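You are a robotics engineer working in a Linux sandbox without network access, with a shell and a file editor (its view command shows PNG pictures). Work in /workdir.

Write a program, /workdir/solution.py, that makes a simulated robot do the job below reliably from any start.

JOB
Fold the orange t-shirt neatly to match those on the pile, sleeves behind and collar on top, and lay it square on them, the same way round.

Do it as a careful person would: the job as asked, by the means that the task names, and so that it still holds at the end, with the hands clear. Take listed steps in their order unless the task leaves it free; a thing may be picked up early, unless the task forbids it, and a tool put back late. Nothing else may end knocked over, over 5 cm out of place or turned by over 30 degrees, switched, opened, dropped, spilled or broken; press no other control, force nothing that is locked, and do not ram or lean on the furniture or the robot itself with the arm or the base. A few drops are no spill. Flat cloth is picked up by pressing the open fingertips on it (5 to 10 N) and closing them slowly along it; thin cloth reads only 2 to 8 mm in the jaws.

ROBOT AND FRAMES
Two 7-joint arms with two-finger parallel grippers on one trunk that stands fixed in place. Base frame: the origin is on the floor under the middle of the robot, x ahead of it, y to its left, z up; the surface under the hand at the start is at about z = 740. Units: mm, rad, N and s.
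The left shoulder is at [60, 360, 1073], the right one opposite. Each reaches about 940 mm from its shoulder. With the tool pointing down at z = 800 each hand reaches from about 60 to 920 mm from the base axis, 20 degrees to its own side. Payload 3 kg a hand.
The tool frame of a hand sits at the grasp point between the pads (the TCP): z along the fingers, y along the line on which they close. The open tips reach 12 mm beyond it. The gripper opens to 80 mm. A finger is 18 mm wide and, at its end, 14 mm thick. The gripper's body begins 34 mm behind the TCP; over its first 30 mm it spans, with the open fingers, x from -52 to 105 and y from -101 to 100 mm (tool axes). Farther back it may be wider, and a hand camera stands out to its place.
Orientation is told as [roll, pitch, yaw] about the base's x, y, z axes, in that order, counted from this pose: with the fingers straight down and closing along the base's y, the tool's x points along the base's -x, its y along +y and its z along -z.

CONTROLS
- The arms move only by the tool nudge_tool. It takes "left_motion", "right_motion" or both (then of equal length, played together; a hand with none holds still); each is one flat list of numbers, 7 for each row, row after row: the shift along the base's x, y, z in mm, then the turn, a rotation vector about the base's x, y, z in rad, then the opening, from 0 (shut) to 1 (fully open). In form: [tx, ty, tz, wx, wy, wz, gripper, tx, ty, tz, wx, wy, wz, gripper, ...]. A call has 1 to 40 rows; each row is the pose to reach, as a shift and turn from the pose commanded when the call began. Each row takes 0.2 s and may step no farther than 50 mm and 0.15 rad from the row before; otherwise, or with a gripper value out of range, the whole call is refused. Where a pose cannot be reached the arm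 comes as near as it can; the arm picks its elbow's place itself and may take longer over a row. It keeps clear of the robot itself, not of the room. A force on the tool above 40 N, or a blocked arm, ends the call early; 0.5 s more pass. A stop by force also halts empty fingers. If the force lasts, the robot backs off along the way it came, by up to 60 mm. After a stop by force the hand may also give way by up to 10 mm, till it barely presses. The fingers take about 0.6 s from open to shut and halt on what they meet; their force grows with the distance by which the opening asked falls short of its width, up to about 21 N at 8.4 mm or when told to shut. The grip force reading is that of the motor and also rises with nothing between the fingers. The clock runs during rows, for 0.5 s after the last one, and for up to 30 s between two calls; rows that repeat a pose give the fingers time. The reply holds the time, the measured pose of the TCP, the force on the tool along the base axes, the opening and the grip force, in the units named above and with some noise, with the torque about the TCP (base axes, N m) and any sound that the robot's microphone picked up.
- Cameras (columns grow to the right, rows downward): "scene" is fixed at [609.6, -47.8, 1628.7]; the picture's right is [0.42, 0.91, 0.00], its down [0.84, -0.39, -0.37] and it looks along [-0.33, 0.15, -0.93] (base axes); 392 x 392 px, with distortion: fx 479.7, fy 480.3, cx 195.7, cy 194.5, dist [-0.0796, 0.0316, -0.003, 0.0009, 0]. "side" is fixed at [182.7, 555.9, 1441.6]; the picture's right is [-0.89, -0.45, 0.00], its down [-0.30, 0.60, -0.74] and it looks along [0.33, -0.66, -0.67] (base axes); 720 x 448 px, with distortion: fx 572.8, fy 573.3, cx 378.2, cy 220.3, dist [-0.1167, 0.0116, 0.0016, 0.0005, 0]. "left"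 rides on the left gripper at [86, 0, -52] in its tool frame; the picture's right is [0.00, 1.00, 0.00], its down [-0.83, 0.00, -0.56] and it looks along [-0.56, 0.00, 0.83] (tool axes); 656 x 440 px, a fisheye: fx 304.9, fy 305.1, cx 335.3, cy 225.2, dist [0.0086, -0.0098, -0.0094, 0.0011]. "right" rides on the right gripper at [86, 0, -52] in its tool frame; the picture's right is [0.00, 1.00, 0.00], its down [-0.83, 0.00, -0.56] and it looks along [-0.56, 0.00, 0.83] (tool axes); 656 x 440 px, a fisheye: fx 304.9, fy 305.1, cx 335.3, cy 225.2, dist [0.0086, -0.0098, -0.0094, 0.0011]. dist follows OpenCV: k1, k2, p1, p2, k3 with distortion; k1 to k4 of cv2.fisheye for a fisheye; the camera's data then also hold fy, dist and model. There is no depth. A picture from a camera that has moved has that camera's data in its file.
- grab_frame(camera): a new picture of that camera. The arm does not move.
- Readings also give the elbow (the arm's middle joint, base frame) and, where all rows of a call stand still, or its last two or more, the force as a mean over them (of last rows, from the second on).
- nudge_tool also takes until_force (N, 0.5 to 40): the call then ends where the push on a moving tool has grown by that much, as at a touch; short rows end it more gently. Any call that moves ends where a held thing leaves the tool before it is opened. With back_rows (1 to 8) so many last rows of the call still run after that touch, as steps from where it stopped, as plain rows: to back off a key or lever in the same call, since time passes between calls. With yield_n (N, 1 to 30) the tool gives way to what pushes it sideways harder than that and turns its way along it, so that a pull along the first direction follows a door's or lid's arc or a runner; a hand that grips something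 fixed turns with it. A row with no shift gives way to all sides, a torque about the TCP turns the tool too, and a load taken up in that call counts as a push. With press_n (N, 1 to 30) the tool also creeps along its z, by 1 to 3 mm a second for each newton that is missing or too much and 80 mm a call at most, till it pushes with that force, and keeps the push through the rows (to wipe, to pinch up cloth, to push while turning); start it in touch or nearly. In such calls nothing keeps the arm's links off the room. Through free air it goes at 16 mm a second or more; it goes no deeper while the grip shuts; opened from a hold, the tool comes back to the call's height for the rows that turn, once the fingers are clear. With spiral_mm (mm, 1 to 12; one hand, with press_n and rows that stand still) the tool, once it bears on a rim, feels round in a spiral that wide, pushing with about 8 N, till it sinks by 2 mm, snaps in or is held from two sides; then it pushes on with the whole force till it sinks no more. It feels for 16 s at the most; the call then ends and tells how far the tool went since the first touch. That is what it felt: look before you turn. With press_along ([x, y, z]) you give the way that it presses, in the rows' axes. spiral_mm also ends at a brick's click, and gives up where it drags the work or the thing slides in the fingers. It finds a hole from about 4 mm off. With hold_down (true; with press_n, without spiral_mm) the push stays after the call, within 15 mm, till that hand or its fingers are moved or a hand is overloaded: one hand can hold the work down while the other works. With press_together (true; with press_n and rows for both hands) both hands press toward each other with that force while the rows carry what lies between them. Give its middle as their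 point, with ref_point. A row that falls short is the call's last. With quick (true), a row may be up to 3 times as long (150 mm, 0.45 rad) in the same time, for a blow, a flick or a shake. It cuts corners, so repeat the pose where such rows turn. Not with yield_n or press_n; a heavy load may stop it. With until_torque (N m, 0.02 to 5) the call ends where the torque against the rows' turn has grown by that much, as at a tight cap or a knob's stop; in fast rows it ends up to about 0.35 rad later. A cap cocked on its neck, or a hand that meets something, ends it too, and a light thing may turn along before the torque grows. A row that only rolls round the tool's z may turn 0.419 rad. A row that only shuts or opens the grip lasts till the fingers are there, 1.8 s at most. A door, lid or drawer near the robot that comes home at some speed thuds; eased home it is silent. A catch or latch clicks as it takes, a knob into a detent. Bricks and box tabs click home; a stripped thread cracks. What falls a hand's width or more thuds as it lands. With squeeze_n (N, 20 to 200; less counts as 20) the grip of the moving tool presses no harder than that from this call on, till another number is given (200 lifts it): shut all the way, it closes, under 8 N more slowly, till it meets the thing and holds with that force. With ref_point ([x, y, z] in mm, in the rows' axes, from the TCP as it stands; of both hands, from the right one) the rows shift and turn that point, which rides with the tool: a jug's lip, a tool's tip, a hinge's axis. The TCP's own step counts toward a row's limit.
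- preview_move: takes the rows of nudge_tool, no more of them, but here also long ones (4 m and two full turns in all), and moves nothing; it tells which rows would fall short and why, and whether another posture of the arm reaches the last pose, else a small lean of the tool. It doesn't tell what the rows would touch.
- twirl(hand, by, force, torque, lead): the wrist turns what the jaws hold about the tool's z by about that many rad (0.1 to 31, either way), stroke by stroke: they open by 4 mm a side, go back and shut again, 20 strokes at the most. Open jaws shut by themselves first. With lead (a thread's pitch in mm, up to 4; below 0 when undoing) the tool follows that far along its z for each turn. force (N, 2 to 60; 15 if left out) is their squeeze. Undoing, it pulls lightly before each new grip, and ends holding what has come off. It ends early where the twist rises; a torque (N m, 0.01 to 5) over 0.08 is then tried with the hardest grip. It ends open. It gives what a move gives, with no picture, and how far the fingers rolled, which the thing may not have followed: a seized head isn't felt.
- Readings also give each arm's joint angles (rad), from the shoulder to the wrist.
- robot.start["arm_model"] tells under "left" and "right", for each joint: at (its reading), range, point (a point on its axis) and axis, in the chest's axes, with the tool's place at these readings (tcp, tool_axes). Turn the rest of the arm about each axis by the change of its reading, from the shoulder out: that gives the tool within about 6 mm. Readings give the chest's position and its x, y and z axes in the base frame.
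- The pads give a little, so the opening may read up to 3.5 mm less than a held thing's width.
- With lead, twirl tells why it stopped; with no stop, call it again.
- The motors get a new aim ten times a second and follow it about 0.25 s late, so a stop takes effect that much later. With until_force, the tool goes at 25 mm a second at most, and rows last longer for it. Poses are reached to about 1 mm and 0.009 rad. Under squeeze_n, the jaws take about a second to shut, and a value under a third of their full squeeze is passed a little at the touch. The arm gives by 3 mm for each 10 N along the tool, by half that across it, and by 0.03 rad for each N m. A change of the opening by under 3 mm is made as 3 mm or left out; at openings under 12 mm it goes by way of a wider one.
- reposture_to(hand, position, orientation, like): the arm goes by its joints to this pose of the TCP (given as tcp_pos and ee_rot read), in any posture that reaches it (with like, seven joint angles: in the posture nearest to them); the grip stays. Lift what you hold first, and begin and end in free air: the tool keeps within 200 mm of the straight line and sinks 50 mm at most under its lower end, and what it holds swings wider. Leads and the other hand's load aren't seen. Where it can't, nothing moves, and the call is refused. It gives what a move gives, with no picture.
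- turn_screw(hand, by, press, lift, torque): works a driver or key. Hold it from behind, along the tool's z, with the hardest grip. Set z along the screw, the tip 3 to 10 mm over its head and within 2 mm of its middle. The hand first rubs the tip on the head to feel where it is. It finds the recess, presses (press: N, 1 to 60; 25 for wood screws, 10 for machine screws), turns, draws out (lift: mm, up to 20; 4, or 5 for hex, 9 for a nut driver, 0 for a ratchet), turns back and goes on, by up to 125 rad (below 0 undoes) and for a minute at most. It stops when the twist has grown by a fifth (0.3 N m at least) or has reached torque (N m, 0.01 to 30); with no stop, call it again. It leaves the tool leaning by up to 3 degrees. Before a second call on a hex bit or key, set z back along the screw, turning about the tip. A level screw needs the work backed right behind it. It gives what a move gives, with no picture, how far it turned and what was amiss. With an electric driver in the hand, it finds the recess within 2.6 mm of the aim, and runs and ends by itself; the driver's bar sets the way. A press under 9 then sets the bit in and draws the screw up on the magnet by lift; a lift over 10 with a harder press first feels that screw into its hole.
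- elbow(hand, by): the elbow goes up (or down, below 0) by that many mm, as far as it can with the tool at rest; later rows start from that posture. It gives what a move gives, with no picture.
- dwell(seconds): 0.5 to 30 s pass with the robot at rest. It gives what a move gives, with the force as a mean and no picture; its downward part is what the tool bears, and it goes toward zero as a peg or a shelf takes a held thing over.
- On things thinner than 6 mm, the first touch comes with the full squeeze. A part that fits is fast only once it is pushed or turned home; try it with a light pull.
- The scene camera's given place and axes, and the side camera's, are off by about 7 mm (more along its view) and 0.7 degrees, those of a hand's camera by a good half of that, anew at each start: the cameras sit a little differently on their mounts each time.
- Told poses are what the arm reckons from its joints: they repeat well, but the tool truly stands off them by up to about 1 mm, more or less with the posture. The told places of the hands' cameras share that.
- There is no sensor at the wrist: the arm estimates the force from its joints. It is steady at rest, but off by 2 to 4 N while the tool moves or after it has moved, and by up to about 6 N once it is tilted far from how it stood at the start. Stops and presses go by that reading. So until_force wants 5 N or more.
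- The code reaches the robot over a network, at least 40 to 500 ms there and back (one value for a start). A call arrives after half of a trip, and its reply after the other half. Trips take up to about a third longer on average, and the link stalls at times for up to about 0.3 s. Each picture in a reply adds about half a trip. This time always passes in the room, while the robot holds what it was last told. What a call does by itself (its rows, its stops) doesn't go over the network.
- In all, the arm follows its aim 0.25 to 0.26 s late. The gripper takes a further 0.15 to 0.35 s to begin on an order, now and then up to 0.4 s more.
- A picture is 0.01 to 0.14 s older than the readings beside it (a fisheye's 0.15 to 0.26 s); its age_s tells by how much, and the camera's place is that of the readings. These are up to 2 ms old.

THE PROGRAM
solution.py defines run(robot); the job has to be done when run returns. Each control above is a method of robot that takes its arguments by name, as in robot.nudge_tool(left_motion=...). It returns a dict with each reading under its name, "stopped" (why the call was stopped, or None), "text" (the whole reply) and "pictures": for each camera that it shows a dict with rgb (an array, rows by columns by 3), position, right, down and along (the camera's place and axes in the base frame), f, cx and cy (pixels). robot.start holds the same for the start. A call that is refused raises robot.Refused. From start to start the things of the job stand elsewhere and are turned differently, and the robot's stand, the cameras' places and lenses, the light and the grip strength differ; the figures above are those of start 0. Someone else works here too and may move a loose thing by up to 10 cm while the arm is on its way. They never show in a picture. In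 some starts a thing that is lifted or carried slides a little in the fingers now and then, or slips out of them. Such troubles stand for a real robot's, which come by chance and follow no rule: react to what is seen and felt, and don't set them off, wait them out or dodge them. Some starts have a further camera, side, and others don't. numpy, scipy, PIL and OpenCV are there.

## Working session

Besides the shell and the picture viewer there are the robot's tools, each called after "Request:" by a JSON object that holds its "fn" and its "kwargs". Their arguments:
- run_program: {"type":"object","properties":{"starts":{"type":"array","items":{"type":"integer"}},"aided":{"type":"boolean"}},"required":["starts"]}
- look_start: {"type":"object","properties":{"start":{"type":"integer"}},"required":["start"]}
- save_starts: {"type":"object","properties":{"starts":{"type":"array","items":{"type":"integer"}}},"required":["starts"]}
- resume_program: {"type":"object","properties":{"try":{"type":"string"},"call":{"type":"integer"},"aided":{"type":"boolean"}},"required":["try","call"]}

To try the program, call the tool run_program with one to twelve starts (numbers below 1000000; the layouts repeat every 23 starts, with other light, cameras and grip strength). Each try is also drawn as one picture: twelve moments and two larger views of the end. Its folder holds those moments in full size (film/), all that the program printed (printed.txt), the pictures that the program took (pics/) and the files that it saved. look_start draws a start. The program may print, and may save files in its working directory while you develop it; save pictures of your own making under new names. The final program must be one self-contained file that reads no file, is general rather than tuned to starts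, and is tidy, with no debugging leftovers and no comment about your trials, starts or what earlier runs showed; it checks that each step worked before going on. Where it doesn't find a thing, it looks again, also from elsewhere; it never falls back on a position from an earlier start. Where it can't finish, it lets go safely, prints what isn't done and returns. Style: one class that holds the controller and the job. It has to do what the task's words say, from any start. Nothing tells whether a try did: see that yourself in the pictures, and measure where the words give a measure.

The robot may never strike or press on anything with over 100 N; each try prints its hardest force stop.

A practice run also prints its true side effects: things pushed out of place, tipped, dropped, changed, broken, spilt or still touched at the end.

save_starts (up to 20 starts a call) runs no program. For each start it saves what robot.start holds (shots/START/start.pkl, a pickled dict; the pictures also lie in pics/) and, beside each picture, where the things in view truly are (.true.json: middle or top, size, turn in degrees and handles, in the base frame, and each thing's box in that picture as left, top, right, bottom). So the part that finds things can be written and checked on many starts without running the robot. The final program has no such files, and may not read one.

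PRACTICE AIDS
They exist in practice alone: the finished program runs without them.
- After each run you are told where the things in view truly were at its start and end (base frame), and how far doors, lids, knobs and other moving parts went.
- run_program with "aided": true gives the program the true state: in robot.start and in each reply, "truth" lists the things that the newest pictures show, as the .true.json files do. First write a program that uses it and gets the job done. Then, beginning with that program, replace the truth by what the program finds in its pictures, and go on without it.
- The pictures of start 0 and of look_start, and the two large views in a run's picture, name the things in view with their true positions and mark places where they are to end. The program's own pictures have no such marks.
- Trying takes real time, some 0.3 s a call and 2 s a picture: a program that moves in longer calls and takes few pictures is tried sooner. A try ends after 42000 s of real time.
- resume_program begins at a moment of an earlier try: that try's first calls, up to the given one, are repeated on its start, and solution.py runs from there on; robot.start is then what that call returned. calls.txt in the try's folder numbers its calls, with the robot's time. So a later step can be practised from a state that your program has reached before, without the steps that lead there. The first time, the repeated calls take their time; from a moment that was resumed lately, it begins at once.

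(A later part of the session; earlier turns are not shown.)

Request:
{"fn": "run_program", "kwargs": {"starts": [0,1,3,11,8,12,17,18,19,22,6,21], "aided": true}}

```text
start 0: the program ran to its end; ended at 128 s after 72 calls; force stops 0; side effects: none; picture: runs/011_start0/film.png
truly, at the start (base frame, mm): orange t-shirt middle [500.0, 109.0, 742.0], its own corners (two of the hem, then the upper outer ends) [[263.0, -50.0, 742.0], [274.0, 283.0, 742.0], [623.0, 358.0, 743.0], [607.0, -147.0, 743.0]], the middle of its top edge [703.0, 103.0, 742.0], 100% lying open; folded blue t-shirt middle [467.0, -339.0, 771.0], turned -69.0 degrees; folded green t-shirt middle [476.0, -331.0, 750.0], turned -71.0 degrees
truly, at the end (base frame, mm): orange t-shirt middle [453.0, -354.0, 792.0], its own corners (two of the hem, then the upper outer ends) [[525.0, -283.0, 791.0], [553.0, -363.0, 791.0], [467.0, -302.0, 799.0], [503.0, -391.0, 791.0]], the middle of its top edge [558.0, -313.0, 783.0], 29% lying open; folded blue t-shirt middle [467.0, -340.0, 771.0], turned -69.0 degrees; folded green t-shirt middle [476.0, -331.0, 750.0], turned -71.0 degrees

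start 1: the program ran to its end; ended at 137 s after 75 calls; force stops 0; side effects: none; picture: runs/011_start1/film.png
truly, at the start (base frame, mm): orange t-shirt middle [594.0, 85.0, 742.0], its own corners (two of the hem, then the upper outer ends) [[388.0, -112.0, 742.0], [342.0, 218.0, 742.0], [672.0, 351.0, 743.0], [743.0, -149.0, 743.0]], the middle of its top edge [795.0, 113.0, 742.0], 100% lying open; folded blue t-shirt middle [568.0, -337.0, 771.0], turned -92.0 degrees; folded green t-shirt middle [578.0, -336.0, 750.0], turned -95.0 degrees
truly, at the end (base frame, mm): orange t-shirt middle [544.0, -346.0, 792.0], its own corners (two of the hem, then the upper outer ends) [[634.0, -308.0, 791.0], [630.0, -391.0, 791.0], [578.0, -296.0, 800.0], [569.0, -389.0, 790.0]], the middle of its top edge [658.0, -352.0, 783.0], 29% lying open; folded blue t-shirt middle [567.0, -337.0, 771.0], turned -92.0 degrees; folded green t-shirt middle [578.0, -336.0, 750.0], turned -95.0 degrees

start 3: the program ran to its end; ended at 128 s after 75 calls; force stops 0; side effects: none; picture: runs/011_start3/film.png
truly, at the start (base frame, mm): orange t-shirt middle [553.0, -1.0, 742.0], its own corners (two of the hem, then the upper outer ends) [[349.0, -201.0, 742.0], [299.0, 129.0, 742.0], [628.0, 266.0, 743.0], [705.0, -233.0, 743.0]], the middle of its top edge [753.0, 30.0, 742.0], 100% lying open; folded blue t-shirt middle [511.0, -443.0, 771.0], turned -101.0 degrees; folded green t-shirt middle [521.0, -445.0, 750.0], turned -104.0 degrees
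truly, at the end (base frame, mm): orange t-shirt middle [492.0, -458.0, 792.0], its own corners (two of the hem, then the upper outer ends) [[591.0, -451.0, 792.0], [574.0, -516.0, 793.0], [531.0, -410.0, 796.0], [502.0, -509.0, 790.0]], the middle of its top edge [595.0, -494.0, 784.0], 28% lying open; folded blue t-shirt middle [511.0, -443.0, 771.0], turned -101.0 degrees; folded green t-shirt middle [521.0, -445.0, 750.0], turned -104.0 degrees

start 11: the program ran to its end; ended at 134 s after 75 calls; force stops 0; side effects: none; picture: runs/011_start11/film.png
truly, at the start (base frame, mm): orange t-shirt middle [498.0, 36.0, 742.0], its own corners (two of the hem, then the upper outer ends) [[294.0, -164.0, 742.0], [244.0, 166.0, 742.0], [573.0, 303.0, 743.0], [650.0, -196.0, 743.0]], the middle of its top edge [698.0, 67.0, 742.0], 100% lying open; folded blue t-shirt middle [379.0, -379.0, 771.0], turned -89.0 degrees; folded green t-shirt middle [389.0, -375.0, 750.0], turned -91.0 degrees
truly, at the end (base frame, mm): orange t-shirt middle [359.0, -396.0, 792.0], its own corners (two of the hem, then the upper outer ends) [[440.0, -354.0, 790.0], [440.0, -432.0, 790.0], [395.0, -337.0, 797.0], [386.0, -448.0, 790.0]], the middle of its top edge [479.0, -399.0, 783.0], 30% lying open; folded blue t-shirt middle [377.0, -380.0, 771.0], turned -89.0 degrees; folded green t-shirt middle [389.0, -375.0, 750.0], turned -91.0 degrees

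start 8: the program ran to its end; ended at 151 s after 78 calls; force stops 0; side effects: none; picture: runs/011_start8/film.png
truly, at the start (base frame, mm): orange t-shirt middle [569.0, -68.0, 742.0], its own corners (two of the hem, then the upper outer ends) [[352.0, -253.0, 742.0], [325.0, 79.0, 742.0], [663.0, 192.0, 743.0], [704.0, -311.0, 743.0]], the middle of its top edge [771.0, -52.0, 742.0], 100% lying open; folded blue t-shirt middle [601.0, -464.0, 771.0], turned -65.0 degrees; folded green t-shirt middle [608.0, -458.0, 750.0], turned -68.0 degrees
truly, at the end (base frame, mm): orange t-shirt middle [589.0, -490.0, 792.0], its own corners (two of the hem, then the upper outer ends) [[673.0, -414.0, 798.0], [698.0, -469.0, 797.0], [582.0, -429.0, 797.0], [634.0, -532.0, 792.0]], the middle of its top edge [685.0, -455.0, 793.0], 28% lying open; folded blue t-shirt middle [600.0, -464.0, 771.0], turned -65.0 degrees; folded green t-shirt middle [608.0, -457.0, 750.0], turned -68.0 degrees

start 12: the program ran to its end; ended at 139 s after 75 calls; force stops 0; side effects: none; picture: runs/011_start12/film.png
truly, at the start (base frame, mm): orange t-shirt middle [505.0, 12.0, 742.0], its own corners (two of the hem, then the upper outer ends) [[275.0, -157.0, 742.0], [272.0, 176.0, 742.0], [617.0, 266.0, 743.0], [623.0, -239.0, 743.0]], the middle of its top edge [708.0, 14.0, 742.0], 100% lying open; folded blue t-shirt middle [402.0, -403.0, 771.0], turned -119.0 degrees; folded green t-shirt middle [410.0, -399.0, 750.0], turned -121.0 degrees
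truly, at the end (base frame, mm): orange t-shirt middle [372.0, -411.0, 792.0], its own corners (two of the hem, then the upper outer ends) [[475.0, -418.0, 791.0], [439.0, -487.0, 792.0], [424.0, -375.0, 796.0], [370.0, -473.0, 791.0]], the middle of its top edge [473.0, -462.0, 783.0], 28% lying open; folded blue t-shirt middle [401.0, -403.0, 771.0], turned -119.0 degrees; folded green t-shirt middle [410.0, -399.0, 750.0], turned -121.0 degrees

start 17: the program ran to its end; ended at 125 s after 74 calls; force stops 0; side effects: none; picture: runs/011_start17/film.png
truly, at the start (base frame, mm): orange t-shirt middle [542.0, 16.0, 742.0], its own corners (two of the hem, then the upper outer ends) [[377.0, -216.0, 742.0], [269.0, 99.0, 742.0], [569.0, 292.0, 743.0], [732.0, -185.0, 743.0]], the middle of its top edge [734.0, 82.0, 742.0], 100% lying open; folded blue t-shirt middle [376.0, -429.0, 771.0], turned -75.0 degrees; folded green t-shirt middle [386.0, -417.0, 750.0], turned -78.0 degrees
truly, at the end (base frame, mm): orange t-shirt middle [357.0, -441.0, 793.0], its own corners (two of the hem, then the upper outer ends) [[437.0, -382.0, 791.0], [454.0, -445.0, 792.0], [382.0, -378.0, 797.0], [362.0, -474.0, 790.0]], the middle of its top edge [470.0, -432.0, 784.0], 28% lying open; folded blue t-shirt middle [376.0, -429.0, 771.0], turned -75.0 degrees; folded green t-shirt middle [386.0, -417.0, 750.0], turned -78.0 degrees

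start 18: the program ran to its end; ended at 163 s after 76 calls; force stops 0; side effects: none; picture: runs/011_start18/film.png
truly, at the start (base frame, mm): orange t-shirt middle [573.0, -57.0, 742.0], its own corners (two of the hem, then the upper outer ends) [[367.0, -254.0, 742.0], [320.0, 75.0, 742.0], [651.0, 209.0, 743.0], [722.0, -291.0, 743.0]], the middle of its top edge [774.0, -28.0, 742.0], 100% lying open; folded blue t-shirt middle [605.0, -445.0, 771.0], turned -92.0 degrees; folded green t-shirt middle [615.0, -444.0, 750.0], turned -95.0 degrees
truly, at the end (base frame, mm): orange t-shirt middle [594.0, -462.0, 792.0], its own corners (two of the hem, then the upper outer ends) [[684.0, -428.0, 790.0], [675.0, -504.0, 791.0], [639.0, -418.0, 796.0], [613.0, -508.0, 790.0]], the middle of its top edge [706.0, -466.0, 783.0], 29% lying open; folded blue t-shirt middle [605.0, -445.0, 771.0], turned -92.0 degrees; folded green t-shirt middle [615.0, -444.0, 750.0], turned -95.0 degrees

start 19: the program ran to its end; ended at 153 s after 75 calls; force stops 0; side effects: none; picture: runs/011_start19/film.png
truly, at the start (base frame, mm): orange t-shirt middle [503.0, 24.0, 742.0], its own corners (two of the hem, then the upper outer ends) [[291.0, -167.0, 742.0], [255.0, 164.0, 742.0], [590.0, 287.0, 743.0], [645.0, -215.0, 743.0]], the middle of its top edge [705.0, 46.0, 742.0], 100% lying open; folded blue t-shirt middle [529.0, -427.0, 771.0], turned -58.0 degrees; folded green t-shirt middle [534.0, -421.0, 750.0], turned -61.0 degrees
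truly, at the end (base frame, mm): orange t-shirt middle [519.0, -446.0, 792.0], its own corners (two of the hem, then the upper outer ends) [[577.0, -357.0, 791.0], [621.0, -417.0, 792.0], [513.0, -388.0, 803.0], [567.0, -471.0, 791.0]], the middle of its top edge [612.0, -391.0, 790.0], 29% lying open; folded blue t-shirt middle [528.0, -428.0, 771.0], turned -58.0 degrees; folded green t-shirt middle [534.0, -421.0, 750.0], turned -61.0 degrees

start 22: the program ran to its end; ended at 390 s after 214 calls; force stops 0; side effects: none; picture: runs/011_start22/film.png
truly, at the start (base frame, mm): orange t-shirt middle [552.0, 154.0, 742.0], its own corners (two of the hem, then the upper outer ends) [[312.0, 0.0, 742.0], [330.0, 333.0, 742.0], [681.0, 399.0, 743.0], [653.0, -105.0, 743.0]], the middle of its top edge [755.0, 142.0, 742.0], 100% lying open; folded blue t-shirt middle [567.0, -346.0, 771.0], turned -100.0 degrees; folded green t-shirt middle [577.0, -348.0, 750.0], turned -103.0 degrees
truly, at the end (base frame, mm): orange t-shirt middle [544.0, 130.0, 745.0], its own corners (two of the hem, then the upper outer ends) [[314.0, 9.0, 742.0], [321.0, 191.0, 758.0], [651.0, 91.0, 753.0], [617.0, 63.0, 782.0]], the middle of its top edge [749.0, 144.0, 742.0], 71% lying open; folded blue t-shirt middle [567.0, -346.0, 771.0], turned -100.0 degrees; folded green t-shirt middle [577.0, -348.0, 750.0], turned -103.0 degrees
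FAILED RuntimeError('the folds did not hold')

start 6: the program ran to its end; ended at 135 s after 74 calls; force stops 0; side effects: none; picture: runs/011_start6/film.png
truly, at the start (base frame, mm): orange t-shirt middle [549.0, 120.0, 742.0], its own corners (two of the hem, then the upper outer ends) [[316.0, -44.0, 742.0], [319.0, 289.0, 742.0], [666.0, 372.0, 743.0], [662.0, -133.0, 743.0]], the middle of its top edge [752.0, 118.0, 742.0], 100% lying open; folded blue t-shirt middle [399.0, -344.0, 771.0], turned -78.0 degrees; folded green t-shirt middle [410.0, -332.0, 750.0], turned -81.0 degrees
truly, at the end (base frame, mm): orange t-shirt middle [386.0, -362.0, 793.0], its own corners (two of the hem, then the upper outer ends) [[473.0, -311.0, 791.0], [480.0, -378.0, 794.0], [415.0, -306.0, 799.0], [401.0, -399.0, 789.0]], the middle of its top edge [497.0, -347.0, 783.0], 28% lying open; folded blue t-shirt middle [399.0, -344.0, 771.0], turned -78.0 degrees; folded green t-shirt middle [410.0, -332.0, 750.0], turned -81.0 degrees

start 21: the program ran to its end; ended at 140 s after 76 calls; force stops 0; side effects: none; picture: runs/011_start21/film.png
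truly, at the start (base frame, mm): orange t-shirt middle [525.0, 33.0, 742.0], its own corners (two of the hem, then the upper outer ends) [[295.0, -135.0, 742.0], [292.0, 197.0, 742.0], [638.0, 286.0, 743.0], [642.0, -218.0, 743.0]], the middle of its top edge [728.0, 35.0, 742.0], 100% lying open; folded blue t-shirt middle [426.0, -367.0, 771.0], turned -88.0 degrees; folded green t-shirt middle [436.0, -362.0, 750.0], turned -91.0 degrees
truly, at the end (base frame, mm): orange t-shirt middle [395.0, -369.0, 793.0], its own corners (two of the hem, then the upper outer ends) [[489.0, -329.0, 791.0], [492.0, -386.0, 790.0], [419.0, -304.0, 798.0], [416.0, -420.0, 790.0]], the middle of its top edge [504.0, -360.0, 784.0], 27% lying open; folded blue t-shirt middle [426.0, -367.0, 771.0], turned -88.0 degrees; folded green t-shirt middle [436.0, -362.0, 750.0], turned -91.0 degrees
```

```bash
cd /workdir && sed -n 278,495p dev/core.py
```

```text
            paths, longest = {}, 0.0
            for hand, curve in curves.items():
                lean = (self.aim[hand][1] * curve(0.0)[1].inv()).as_rotvec()
                paths[hand], near = [], wrist_distance(hand, *self.aim[hand][:2])
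                for t in np.linspace(0, 1, count + 1)[1:]:
                    place, turn, opening = curve(t)
                    turn = Rotation.from_rotvec(lean * max(0, 1 - 2 * t)) * turn
                    paths[hand].append((place, in_reach(hand, place, turn, min(nearest, near + 150 * t)), opening))
                for (p0, r0, _), (p1, r1, _) in zip([self.aim[hand]] + paths[hand], paths[hand]):
                    longest = max(longest, np.linalg.norm(p1 - p0) / step, (r1 * r0.inv()).magnitude() / 0.14)
            if longest <= 1:
                return paths
            count = max(count + 1, int(count * min(longest, 3)))
        raise RuntimeError("no smooth path")

    def follow(self, curves, step=45.0, nearest=WRIST_NEAR):
        self.play(self.sample(curves, step, nearest))

    def go(self, step=48.0, hop=0.0, **goals):
        """Move hands to (place, turn[, opening]); two hands take turns where they would pass closely."""
        def share(t, window):
            s = np.clip((t - window[0]) / (window[1] - window[0]), 0, 1)
            return s + 0.48 * s * s * (1 - s)

        def place(hand, t, window, low=False):
            start, s = self.aim[hand][0], share(t, window)
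            way = goals[hand][0] - start
            if not low:
                return start + s * way + hop * np.sin(np.pi * s) * UP
            level, climb = ((0.2, 1), (0, 0.5)) if way[2] < 0 else ((0, 0.8), (0.5, 1))
            return start + way * [share(s, level), share(s, level), share(s, climb)] + hop * np.sin(np.pi * s) * UP

        def gaps(windows):
            return [np.linalg.norm((place("left", t, windows["left"]) - place("right", t, windows["right"]))[:2])
                    for t in np.linspace(0, 1, 15)]

        def curve(hand, window, low):
            first, last = self.aim[hand][1].as_euler("xyz"), goals[hand][1].as_euler("xyz")
            opening = goals[hand][2] if len(goals[hand]) > 2 else self.aim[hand][2]
            return lambda t: (place(hand, t, window, low),
                              Rotation.from_euler("xyz", first + share(t, turning) * (last - first)), opening)

        orders, turning = [dict.fromkeys(HANDS, (0, 1))], (0, 1)
        if len(goals) == 1:
            return self.follow({hand: curve(hand, (0, 1), False) for hand in goals}, step)
        apart = gaps(orders[0])
        orders += [{"left": (0, 0.6), "right": (0.35, 1)}, {"left": (0.35, 1), "right": (0, 0.6)}]
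        if min(apart) < min(270, apart[0] - 10, apart[-1] - 10):
            orders.sort(key=lambda windows: -min(gaps(windows)))
        if min(apart[0], apart[-1]) < 230 < max(apart[0], apart[-1]):
            turning = (0, 0.75) if apart[-1] < apart[0] else (0.25, 1)
        plans = [(windows, low) for windows in orders for low in (False, True)]
        for windows, low in plans + plans[:1]:
            paths = self.sample({hand: curve(hand, windows[hand], low) for hand in goals}, step)
            if self.reachable(paths):
                break
        self.play(paths)

    # ---------------------------------------------------------------- seeing

    def picture(self, hand, reading=None):
        """A picture of the hand's camera, its place corrected by where the pads show in it."""
        picture = dict((reading or self.robot.grab_frame(camera=hand))["pictures"][hand])
        picture["opening"] = self.reading[hand + "_grip_width"]
        axes = self.measured(hand)[1].as_matrix() @ TOOL_DOWN
        pixels = pad_pixels(picture["rgb"]) if picture["opening"] > OPEN - 1 else None
        if pixels is not None:
            across = [np.eye(3) - np.outer(way, way) for way in rays(picture, pixels) @ axes]
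            error = np.linalg.solve(sum(across), sum(a @ pad for a, pad in zip(across, PADS))) - CAMERA
            if np.linalg.norm(error) < 15:
                self.mount_errors[hand].append(error)
        if self.mount_errors[hand]:
            picture["position"] = picture["position"] + axes @ np.median(self.mount_errors[hand], axis=0)
        return picture

    def outline(self, picture, colour, z):
        """The free outline of the largest patch of a colour on the table, as points at height z."""
        mask = cv2.morphologyEx(colour(picture["rgb"]).astype(np.uint8), cv2.MORPH_OPEN, np.ones((3, 3), np.uint8))
        mask = cv2.resize(mask, None, fx=2, fy=2, interpolation=cv2.INTER_NEAREST)
        contours = cv2.findContours(mask, cv2.RETR_EXTERNAL, cv2.CHAIN_APPROX_NONE)[0]
        for contour in sorted(contours, key=cv2.contourArea, reverse=True):
            if cv2.contourArea(contour) < 3000:
                break
            pixels = contour[::3, 0] / 2 - 0.25
            col, row = (pixels - [picture["cx"], picture["cy"]]).T
            pad = 1.45 * picture["opening"]
            clear = (row < 68) | ((np.abs(col) < pad - 36) & (row < 170)) | ((np.abs(col) > pad + 110) & (row < 130))
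            free = clear & (pixels[:, 1] > 2) & (pixels[:, 0] < mask.shape[1] / 2 - 4) & (np.hypot(col, row) < 318)
            if free.sum() < 20:
                continue
            way = rays(picture, pixels[free])
            way = way[way[:, 2] < -0.25]
            points = (picture["position"] + way * (z - picture["position"][2]) / way[:, 2:])[:, :2]
            if len(points) >= 20 and (np.abs(points.mean(0) - [575, 0]) < [375, 680]).all():
                return points
        return None

    def viewpoint(self, target, height, back, beside=0.0):
        """The hand's pose for its camera to look down on a point of the table from behind."""
        turn = Rotation.from_euler("y", CAMERA_TILT - np.arctan2(back, height) - 0.13)
        eye = at(target + [-back, beside], TABLE + height)
        return eye - turn.apply(TOOL_DOWN @ CAMERA), turn, OPEN

    def fit_shirt(self, points, guess, folded=()):
        """Fit the pattern, less the sides that are folded in, to an outline."""
        points = points[::max(1, len(points) // 250)]

        def build(x):
            scale = x[3] if self.scale is None else self.scale
            half = PATTERN * scale
            shirt = frame(x[:2], x[2], half=half, scale=scale,
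                          creases={side: x[4 + 2 * k:6 + 2 * k] for k, side in enumerate(folded)})
            local = shirt.local(points)
            gap = polygon_distance(local, np.vstack([half, half[-2::-1] * [1, -1]]))
            for side, (low, high) in shirt.creases.items():
                gap = np.maximum(gap, side * local[:, 1] - low - (high - low) * local[:, 0] / half[-1, 0])
            return shirt, gap

        middle = guess.local(points).mean(0)
        start = [*guess.origin, guess.angle, 1.0] + [95.0, 95.0] * len(folded)
        best = None
        for shift in ([0, 0], middle - [255, -40 * sum(folded)]):
            start[:2] = guess.world(shift)
            fit = least_squares(lambda x: np.append(build(x)[1], 20 * (x[3] - 1)), start, loss="soft_l1", f_scale=2,
                                x_scale=[1, 1, 0.005, 0.005] + [1, 1] * len(folded), max_nfev=40)
            if best is None or fit.cost < best.cost:
                best = fit
            if np.percentile(np.abs(best.fun), 90) < 4:
                break
        shirt, gap = build(best.x)
        shirt.misfit, shirt.jut = np.percentile(np.abs(gap), 90), np.sort(gap)[-3]
        return shirt

    def find(self, colour, hand):
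        """Roughly where the cloth of a colour lies, from the first pictures or else by searching the table."""
        seen = [points for points in self.first_seen[colour] if points is not None]
        self.first_seen[colour] = []
        for target in ([520, 20], [520, 240], [700, 100]) if hand == "left" else ([480, -400], [680, -400], [520, -180]):
            if not seen:
                self.go(hop=20, **{hand: self.viewpoint(np.array(target, float), 450, 90)})
                seen = [points for points in [self.outline(self.picture(hand), colour, TABLE + 3)] if points is not None]
        if not seen:
            raise RuntimeError(f"the {colour.__name__} shirt is not to be seen")
        return np.vstack(seen)

    def measure_pile(self, middle):
        """Look down on the pile with the right hand, again if it is not in the middle of the view."""
        for height in (380, 380, 440, 440):
            if np.linalg.norm(self.aim["right"][0] - self.viewpoint(middle, height, 50)[0]) > 5:
                self.go(right=self.viewpoint(middle, height, 50))
            points = self.outline(self.picture("right"), blue, PILE_TOP - 8)
            if points is None:
                middle = self.find(blue, "right").mean(0)
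                continue
            angle = np.radians(cv2.minAreaRect(points.astype(np.float32))[2])
            pile = fit_box(points, (angle + np.pi / 4) % (np.pi / 2) - np.pi / 4)
            found = pile.middle if pile else points.mean(0)
            if pile and np.linalg.norm(found - middle) < 60 and pile.jut < 12 and 1.1 < pile.length / pile.width < 1.4:
                self.pile = pile
                return
            middle = found
        raise RuntimeError("the pile could not be measured")

    def recognise(self, outline, guess):
        """The shirt's pose and how far it is folded, or None if the outline fits no stage of the folding."""
        box = fit_box(outline, guess.angle)
        if box and self.pile and box.width < 1.27 * self.pile.width and box.jut < 30:
            if box.length > 1.8 * self.pile.length:
                box.stage = STRIP
                return box
            box = fit_box(outline, guess.angle + np.pi)
            if box and 0.8 < box.length / self.pile.length < 1.3:
                box.stage = BUNDLE
                return box
            return None
        shirt = self.fit_shirt(outline, guess)
        if shirt.misfit > 8 and self.scale:
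            half = self.fit_shirt(outline, guess, (1,))
            shirt = half if half.misfit < shirt.misfit else shirt
        shirt.stage, shirt.outline = ONE_SIDE if shirt.creases else FLAT, outline
        return shirt if shirt.misfit < 15 else None

    def survey(self, guess, stage, pile_middle=None):
        """Look down on the shirt with the left hand, from further places until it is recognised."""
        size, z = (260, TABLE + 16) if stage == BUNDLE else (470, TABLE + 2 + 2 * stage)
        middle = guess.world([105 if stage == BUNDLE else 228, -30 if stage == ONE_SIDE else 0])
        for beside in (40, 40, 110, -30):
            aside = (at([max(middle[0] - 60, 420), middle[1] - 290], TABLE + 240), yaw(0), OPEN)
            self.go(hop=20, left=self.viewpoint(middle, 230 + 0.5 * size, 0.3 * size, beside),
                    right=aside if pile_middle is None else self.viewpoint(pile_middle, 380, 50))
            outline = self.outline(self.picture("left"), orange, z)
            if outline is None:
                outline = self.find(orange, "left")
            seen = (outline.min(0) + outline.max(0)) / 2
            shirt = self.recognise(outline, guess)
            self.note("survey", shirt, (seen - middle).round())
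            if shirt and np.linalg.norm(seen - middle) < 70 and (shirt.stage == BUNDLE or size > 400):
                self.shirt = shirt
                return
            middle, size = seen, 500
        raise RuntimeError("the shirt lies in no shape that can be folded further")

    def drift(self, hand, outline, z, colour=orange, keep=None, within=150):
        """How far the cloth below the hand lies from where the outline has it; None if it doesn't match."""
        seen = self.outline(self.picture(hand), colour, z)
        if seen is None:
            return None
        known = outline[::3]
        seen = seen[np.linalg.norm(seen - self.aim[hand][0][:2], axis=1) < within][::2]
        if keep:
            seen = seen[keep(seen)]
        if colour is orange:
            seen = seen[polygon_distance(seen, known) > -25]    # deeper in lies the print
        if len(seen) < 10:
            return None
        fit = least_squares(lambda x: np.append(polygon_distance(seen - x, known), 0.15 * x), [0.5, 0.5],
                            loss="soft_l1", f_scale=2, max_nfev=30)
        misfit = np.percentile(np.abs(fit.fun[:-2]), 70)
```

```bash
cd /workdir && sed -n 495,520p dev/core.py; for s in 0 1 3 11 8 12 17 18 19 6 21; do echo "== $s"; grep -E "^variant|MISSED|TROUBLE|^pile|^done" runs/011_start$s/log.txt | cut -c1-330; grep TRUTH runs/011_start$s/log.txt | tail -3 | cut -c1-520; done; ls runs/011_start0 runs/011_start0/film runs/011_start0/pics
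```

```text
        misfit = np.percentile(np.abs(fit.fun[:-2]), 70)
        self.note("drift", hand, fit.x.round(1), misfit.round(1), len(seen))
        return fit.x if misfit < 9 else None

    # ---------------------------------------------------------------- handling cloth

    def holds(self, hand):
        return self.reading[hand + "_grip_width"] > 0.9

    def close_on(self, grips):
        """Press the fingertips down and close them slowly, the inner one keeping its place."""
        paths = {}
        for hand, grip in grips.items():
            place, turn, _ = self.aim[hand]
            inward = np.sin(grip.roll) * UP - np.cos(grip.roll) * at(grip.outward, 0)
            openings = np.concatenate([[grip.span] * 5, np.repeat(np.linspace(grip.span, 0, 10)[1:], 2), [0] * 3])
            shifts = np.concatenate([[0] * 5, np.linspace(0, grip.span / 2 - 2, 19), [grip.span / 2 - 2] * 2])
            paths[hand] = [(place + inward * shift, turn, opening) for shift, opening in zip(shifts, openings)]
        for _ in range(4):
            if not self.play(paths, press_n=8.0):
                break
            paths = {hand: [(*self.aim[hand][:2], max(0, self.reading[hand + "_grip_width"] - 4 * k))
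                            for k in (1, 2, 3, 4, 20)] for hand in grips}
        self.play({hand: [(self.aim[hand][0] + rise * UP, self.aim[hand][1], 0.0) for rise in (0, 0, 4, 8, 8)]
                   for hand in grips})
        for _ in range(2):
== 0
variant 0 {'span': 44, 'roll': np.float64(0.13962634015954636)} 0.3839724354387525 55
pile {'origin': [365.7, -380.9], 'angle': 22.2, 'length': 215.1, 'width': 174.3, 'taper': 14.8, 'skew': 1.0, 'collar': 0.3, 'jut': 1.7}
done {'origin': [358.6, -389.0], 'angle': 20.3, 'length': 220.1, 'width': 191.1, 'taper': 6.6, 'skew': -0.1, 'collar': 1.3, 'jut': 1.9} [-9.60343306 -4.84775228]
   TRUTH {'name': 'orange t-shirt', 'centre': [453.0, -354.0, 792.0], 'corners': [[327.0, -299.0, 797.0], [393.0, -470.0, 799.0], [580.0, -406.0, 796.0], [518.0, -228.0, 795.0]], 'top_z': 812.0, 'own_corners': [[525.0, -283.0, 791.0], [553.0, -363.0, 791.0], [467.0, -302.0, 799.0], [503.0, -391.0, 791.0]], 'lies_open': 0.29, 'neck': [558.0, -313.0, 783.0]}
   TRUTH {'name': 'folded blue t-shirt', 'centre': [467.0, -340.0, 771.0], 'size': [189.0, 229.0, 21.0], 'yaw': -69.0, 'tilt': 0, 'foot_top_z': [761.0, 782.0]}
   TRUTH {'name': 'folded green t-shirt', 'centre': [476.0, -331.0, 750.0], 'size': [189.0, 229.0, 21.0], 'yaw': -71.0, 'tilt': 0, 'foot_top_z': [738.0, 762.0]}
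== 1
variant 1 {'span': 46, 'roll': np.float64(0.10471975511965978)} 0.3839724354387525 65
pile {'origin': [456.8, -336.9], 'angle': -1.3, 'length': 214.6, 'width': 174.9, 'taper': 15.1, 'skew': 0.7, 'collar': -0.5, 'jut': 1.7}
done {'origin': [443.8, -348.1], 'angle': -0.4, 'length': 222.3, 'width': 190.5, 'taper': 7.3, 'skew': 1.9, 'collar': -6.1, 'jut': 3.9} [-12.7661128  -11.49160476]
   TRUTH {'name': 'orange t-shirt', 'centre': [544.0, -346.0, 792.0], 'corners': [[447.0, -433.0, 800.0], [652.0, -436.0, 790.0], [657.0, -257.0, 802.0], [448.0, -252.0, 800.0]], 'top_z': 811.0, 'own_corners': [[634.0, -308.0, 791.0], [630.0, -391.0, 791.0], [578.0, -296.0, 800.0], [569.0, -389.0, 790.0]], 'lies_open': 0.29, 'neck': [658.0, -352.0, 783.0]}
   TRUTH {'name': 'folded blue t-shirt', 'centre': [567.0, -337.0, 771.0], 'size': [189.0, 229.0, 21.0], 'yaw': -92.0, 'tilt': 0, 'foot_top_z': [761.0, 782.0]}
   TRUTH {'name': 'folded green t-shirt', 'centre': [578.0, -336.0, 750.0], 'size': [189.0, 229.0, 21.0], 'yaw': -95.0, 'tilt': 0, 'foot_top_z': [738.0, 762.0]}
== 3
variant 3 {'span': 42, 'roll': np.float64(0.20943951023931956)} 0.7155849933176751 80
pile {'origin': [402.8, -422.5], 'angle': -10.6, 'length': 215.1, 'width': 175.1, 'taper': 15.2, 'skew': 0.7, 'collar': 0.1, 'jut': 1.7}
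done {'origin': [395.1, -430.9], 'angle': -15.0, 'length': 213.5, 'width': 185.5, 'taper': -11.2, 'skew': 3.3, 'collar': -10.1, 'jut': 3.9} [-6.02927844 -9.65702961]
   TRUTH {'name': 'orange t-shirt', 'centre': [492.0, -458.0, 792.0], 'corners': [[376.0, -517.0, 794.0], [568.0, -574.0, 784.0], [620.0, -403.0, 802.0], [422.0, -345.0, 795.0]], 'top_z': 814.0, 'own_corners': [[591.0, -451.0, 792.0], [574.0, -516.0, 793.0], [531.0, -410.0, 796.0], [502.0, -509.0, 790.0]], 'lies_open': 0.28, 'neck': [595.0, -494.0, 784.0]}
   TRUTH {'name': 'folded blue t-shirt', 'centre': [511.0, -443.0, 771.0], 'size': [189.0, 229.0, 21.0], 'yaw': -101.0, 'tilt': 0, 'foot_top_z': [761.0, 782.0]}
   TRUTH {'name': 'folded green t-shirt', 'centre': [521.0, -445.0, 750.0], 'size': [189.0, 229.0, 21.0], 'yaw': -104.0, 'tilt': 0, 'foot_top_z': [738.0, 762.0]}
== 11
variant 11 {'span': 44, 'roll': np.float64(0.13962634015954636)} 0.7155849933176751 55
pile {'origin': [272.7, -378.8], 'angle': 1.4, 'length': 214.4, 'width': 175.0, 'taper': 14.4, 'skew': 0.2, 'collar': 4.5, 'jut': 2.0}
done {'origin': [260.7, -391.3], 'angle': 1.7, 'length': 227.8, 'width': 192.9, 'taper': 4.7, 'skew': 2.1, 'collar': -8.7, 'jut': 3.3} [-12.29471095 -12.18450658]
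   TRUTH {'name': 'orange t-shirt', 'centre': [359.0, -396.0, 792.0], 'corners': [[262.0, -307.0, 797.0], [267.0, -485.0, 790.0], [475.0, -485.0, 786.0], [467.0, -311.0, 787.0]], 'top_z': 812.0, 'own_corners': [[440.0, -354.0, 790.0], [440.0, -432.0, 790.0], [395.0, -337.0, 797.0], [386.0, -448.0, 790.0]], 'lies_open': 0.3, 'neck': [479.0, -399.0, 783.0]}
   TRUTH {'name': 'folded blue t-shirt', 'centre': [377.0, -380.0, 771.0], 'size': [189.0, 229.0, 21.0], 'yaw': -89.0, 'tilt': 0, 'foot_top_z': [761.0, 782.0]}
   TRUTH {'name': 'folded green t-shirt', 'centre': [389.0, -375.0, 750.0], 'size': [189.0, 229.0, 21.0], 'yaw': -91.0, 'tilt': 0, 'foot_top_z': [738.0, 762.0]}
== 8
variant 8 {'span': 48, 'roll': np.float64(0.20943951023931956)} 0.7155849933176751 55
pile {'origin': [502.5, -513.6], 'angle': 25.7, 'length': 214.3, 'width': 175.0, 'taper': 15.7, 'skew': 0.8, 'collar': -0.2, 'jut': 1.6}
done {'origin': [499.3, -532.6], 'angle': 24.8, 'length': 215.4, 'width': 185.9, 'taper': 12.5, 'skew': 1.1, 'collar': -10.1, 'jut': 2.9} [-11.10105215 -15.66884432]
   TRUTH {'name': 'orange t-shirt', 'centre': [589.0, -490.0, 792.0], 'corners': [[463.0, -446.0, 798.0], [542.0, -607.0, 790.0], [725.0, -520.0, 782.0], [647.0, -353.0, 784.0]], 'top_z': 813.0, 'own_corners': [[673.0, -414.0, 798.0], [698.0, -469.0, 797.0], [582.0, -429.0, 797.0], [634.0, -532.0, 792.0]], 'lies_open': 0.28, 'neck': [685.0, -455.0, 793.0]}
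   TRUTH {'name': 'folded blue t-shirt', 'centre': [600.0, -464.0, 771.0], 'size': [189.0, 229.0, 21.0], 'yaw': -65.0, 'tilt': 0, 'foot_top_z': [761.0, 782.0]}
   TRUTH {'name': 'folded green t-shirt', 'centre': [608.0, -457.0, 750.0], 'size': [189.0, 229.0, 21.0], 'yaw': -68.0, 'tilt': 0, 'foot_top_z': [738.0, 762.0]}
== 12
variant 12 {'span': 42, 'roll': np.float64(0.20943951023931956)} 0.7155849933176751 65
pile {'origin': [300.5, -351.1], 'angle': -27.6, 'length': 213.4, 'width': 173.9, 'taper': 14.2, 'skew': 0.7, 'collar': -0.5, 'jut': 1.4}
done {'origin': [277.4, -366.5], 'angle': -25.2, 'length': 223.2, 'width': 185.8, 'taper': 6.3, 'skew': 2.3, 'collar': -5.2, 'jut': 2.9} [-13.30028087 -24.33734947]
   TRUTH {'name': 'orange t-shirt', 'centre': [372.0, -411.0, 792.0], 'corners': [[247.0, -449.0, 786.0], [431.0, -540.0, 793.0], [503.0, -367.0, 787.0], [330.0, -286.0, 784.0]], 'top_z': 813.0, 'own_corners': [[475.0, -418.0, 791.0], [439.0, -487.0, 792.0], [424.0, -375.0, 796.0], [370.0, -473.0, 791.0]], 'lies_open': 0.28, 'neck': [473.0, -462.0, 783.0]}
   TRUTH {'name': 'folded blue t-shirt', 'centre': [401.0, -403.0, 771.0], 'size': [189.0, 229.0, 21.0], 'yaw': -119.0, 'tilt': 0, 'foot_top_z': [761.0, 782.0]}
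   TRUTH {'name': 'folded green t-shirt', 'centre': [410.0, -399.0, 750.0], 'size': [189.0, 229.0, 21.0], 'yaw': -121.0, 'tilt': 0, 'foot_top_z': [738.0, 762.0]}
== 17
variant 17 {'span': 44, 'roll': np.float64(0.13962634015954636)} 0.3839724354387525 80
pile {'origin': [271.1, -458.0], 'angle': 15.0, 'length': 212.9, 'width': 173.9, 'taper': 15.8, 'skew': 0.5, 'collar': 2.4, 'jut': 1.9}
done {'origin': [263.3, -466.9], 'angle': 15.2, 'length': 218.9, 'width': 188.5, 'taper': 33.1, 'skew': 4.7, 'collar': -22.6, 'jut': 6.3} [-9.87423159 -6.61672966]
   TRUTH {'name': 'orange t-shirt', 'centre': [357.0, -441.0, 793.0], 'corners': [[248.0, -384.0, 808.0], [278.0, -541.0, 801.0], [475.0, -514.0, 781.0], [421.0, -319.0, 783.0]], 'top_z': 817.0, 'own_corners': [[437.0, -382.0, 791.0], [454.0, -445.0, 792.0], [382.0, -378.0, 797.0], [362.0, -474.0, 790.0]], 'lies_open': 0.28, 'neck': [470.0, -432.0, 784.0]}
   TRUTH {'name': 'folded blue t-shirt', 'centre': [376.0, -429.0, 771.0], 'size': [189.0, 229.0, 21.0], 'yaw': -75.0, 'tilt': 0, 'foot_top_z': [761.0, 782.0]}
   TRUTH {'name': 'folded green t-shirt', 'centre': [386.0, -417.0, 750.0], 'size': [189.0, 229.0, 21.0], 'yaw': -78.0, 'tilt': 0, 'foot_top_z': [738.0, 762.0]}
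== 18
variant 18 {'span': 48, 'roll': np.float64(0.20943951023931956)} 0.7155849933176751 55
pile {'origin': [496.0, -443.8], 'angle': -1.1, 'length': 214.8, 'width': 174.2, 'taper': 15.2, 'skew': 0.9, 'collar': -2.0, 'jut': 1.8}
done {'origin': [493.0, -456.8], 'angle': -3.7, 'length': 225.4, 'width': 190.4, 'taper': 4.1, 'skew': 1.6, 'collar': 2.7, 'jut': 2.0} [ -2.76068629 -13.1057219 ]
   TRUTH {'name': 'orange t-shirt', 'centre': [594.0, -462.0, 792.0], 'corners': [[491.0, -546.0, 798.0], [695.0, -564.0, 783.0], [710.0, -379.0, 790.0], [500.0, -361.0, 788.0]], 'top_z': 811.0, 'own_corners': [[684.0, -428.0, 790.0], [675.0, -504.0, 791.0], [639.0, -418.0, 796.0], [613.0, -508.0, 790.0]], 'lies_open': 0.29, 'neck': [706.0, -466.0, 783.0]}
   TRUTH {'name': 'folded blue t-shirt', 'centre': [605.0, -445.0, 771.0], 'size': [189.0, 229.0, 21.0], 'yaw': -92.0, 'tilt': 0, 'foot_top_z': [761.0, 782.0]}
   TRUTH {'name': 'folded green t-shirt', 'centre': [615.0, -444.0, 750.0], 'size': [189.0, 229.0, 21.0], 'yaw': -95.0, 'tilt': 0, 'foot_top_z': [738.0, 762.0]}
== 19
variant 19 {'span': 42, 'roll': np.float64(0.20943951023931956)} 0.7155849933176751 55
pile {'origin': [437.2, -486.5], 'angle': 32.8, 'length': 214.0, 'width': 174.5, 'taper': 14.9, 'skew': 0.9, 'collar': -0.5, 'jut': 1.7}
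done {'origin': [438.1, -504.6], 'angle': 35.2, 'length': 215.4, 'width': 193.5, 'taper': 17.2, 'skew': 2.1, 'collar': -6.2, 'jut': 3.5} [ -9.01262578 -15.69517863]
   TRUTH {'name': 'orange t-shirt', 'centre': [519.0, -446.0, 792.0], 'corners': [[385.0, -426.0, 792.0], [491.0, -572.0, 797.0], [656.0, -468.0, 792.0], [544.0, -307.0, 790.0]], 'top_z': 813.0, 'own_corners': [[577.0, -357.0, 791.0], [621.0, -417.0, 792.0], [513.0, -388.0, 803.0], [567.0, -471.0, 791.0]], 'lies_open': 0.29, 'neck': [612.0, -391.0, 790.0]}
   TRUTH {'name': 'folded blue t-shirt', 'centre': [528.0, -428.0, 771.0], 'size': [189.0, 229.0, 21.0], 'yaw': -58.0, 'tilt': 0, 'foot_top_z': [761.0, 782.0]}
   TRUTH {'name': 'folded green t-shirt', 'centre': [534.0, -421.0, 750.0], 'size': [189.0, 229.0, 21.0], 'yaw': -61.0, 'tilt': 0, 'foot_top_z': [738.0, 762.0]}
== 6
variant 6 {'span': 48, 'roll': np.float64(0.20943951023931956)} 0.3839724354387525 80
pile {'origin': [293.0, -370.9], 'angle': 13.3, 'length': 213.9, 'width': 174.2, 'taper': 14.3, 'skew': 0.7, 'collar': 0.2, 'jut': 1.7}
done {'origin': [288.5, -379.9], 'angle': 9.1, 'length': 221.4, 'width': 184.6, 'taper': -4.7, 'skew': 1.4, 'collar': 0.6, 'jut': 2.1} [-6.37705929 -7.7396915 ]
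   TRUTH {'name': 'orange t-shirt', 'centre': [386.0, -362.0, 793.0], 'corners': [[281.0, -285.0, 785.0], [306.0, -464.0, 795.0], [503.0, -438.0, 783.0], [479.0, -257.0, 793.0]], 'top_z': 812.0, 'own_corners': [[473.0, -311.0, 791.0], [480.0, -378.0, 794.0], [415.0, -306.0, 799.0], [401.0, -399.0, 789.0]], 'lies_open': 0.28, 'neck': [497.0, -347.0, 783.0]}
   TRUTH {'name': 'folded blue t-shirt', 'centre': [399.0, -344.0, 771.0], 'size': [189.0, 229.0, 21.0], 'yaw': -78.0, 'tilt': 0, 'foot_top_z': [761.0, 782.0]}
   TRUTH {'name': 'folded green t-shirt', 'centre': [410.0, -332.0, 750.0], 'size': [189.0, 229.0, 21.0], 'yaw': -81.0, 'tilt': 0, 'foot_top_z': [738.0, 762.0]}
== 21
variant 21 {'span': 42, 'roll': np.float64(0.20943951023931956)} 0.3839724354387525 55
pile {'origin': [314.9, -373.3], 'angle': 2.7, 'length': 213.8, 'width': 174.3, 'taper': 14.8, 'skew': 0.8, 'collar': 1.9, 'jut': 2.1}
done {'origin': [296.3, -380.9], 'angle': 6.1, 'length': 218.8, 'width': 182.0, 'taper': -2.7, 'skew': 3.3, 'collar': -3.6, 'jut': 3.6} [-18.95534433  -6.73994507]
   TRUTH {'name': 'orange t-shirt', 'centre': [395.0, -369.0, 793.0], 'corners': [[292.0, -290.0, 780.0], [316.0, -465.0, 803.0], [508.0, -444.0, 790.0], [486.0, -270.0, 788.0]], 'top_z': 812.0, 'own_corners': [[489.0, -329.0, 791.0], [492.0, -386.0, 790.0], [419.0, -304.0, 798.0], [416.0, -420.0, 790.0]], 'lies_open': 0.27, 'neck': [504.0, -360.0, 784.0]}
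   TRUTH {'name': 'folded blue t-shirt', 'centre': [426.0, -367.0, 771.0], 'size': [189.0, 229.0, 21.0], 'yaw': -88.0, 'tilt': 0, 'foot_top_z': [761.0, 782.0]}
   TRUTH {'name': 'folded green t-shirt', 'centre': [436.0, -362.0, 750.0], 'size': [189.0, 229.0, 21.0], 'yaw': -91.0, 'tilt': 0, 'foot_top_z': [738.0, 762.0]}
runs/011_start0:
calls.txt
film
film.png
log.txt
pics
printed.txt
solution.py

runs/011_start0/film:
00_0s.png
01_18s.png
02_25s.png
03_37s.png
04_50s.png
05_58s.png
06_70s.png
07_79s.png
08_96s.png
09_110s.png
10_119s.png
11_128s.png

runs/011_start0/pics:
000_left.json
000_left.png
000_right.json
000_right.png
000_scene.json
000_scene.png
000_side.json
000_side.png
003_left.json
003_left.png
004_right.json
004_right.png
008_right.json
008_right.png
009_left.json
009_left.png
022_left.json
022_left.png
025_left.json
025_left.png
026_right.json
026_right.png
040_left.json
040_left.png
043_left.json
043_left.png
044_right.json
044_right.png
051_left.json
051_left.png
052_right.json
052_right.png
057_left.json
057_left.png
058_right.json
058_right.png
060_left.json
060_left.png
061_right.json
061_right.png
068_left.json
068_left.png
069_right.json
069_right.png
073_right.json
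073_right.png
078_right.json
078_right.png
082_right.json
082_right.png
084_right.json
084_right.png
089_right.json
089_right.png
```

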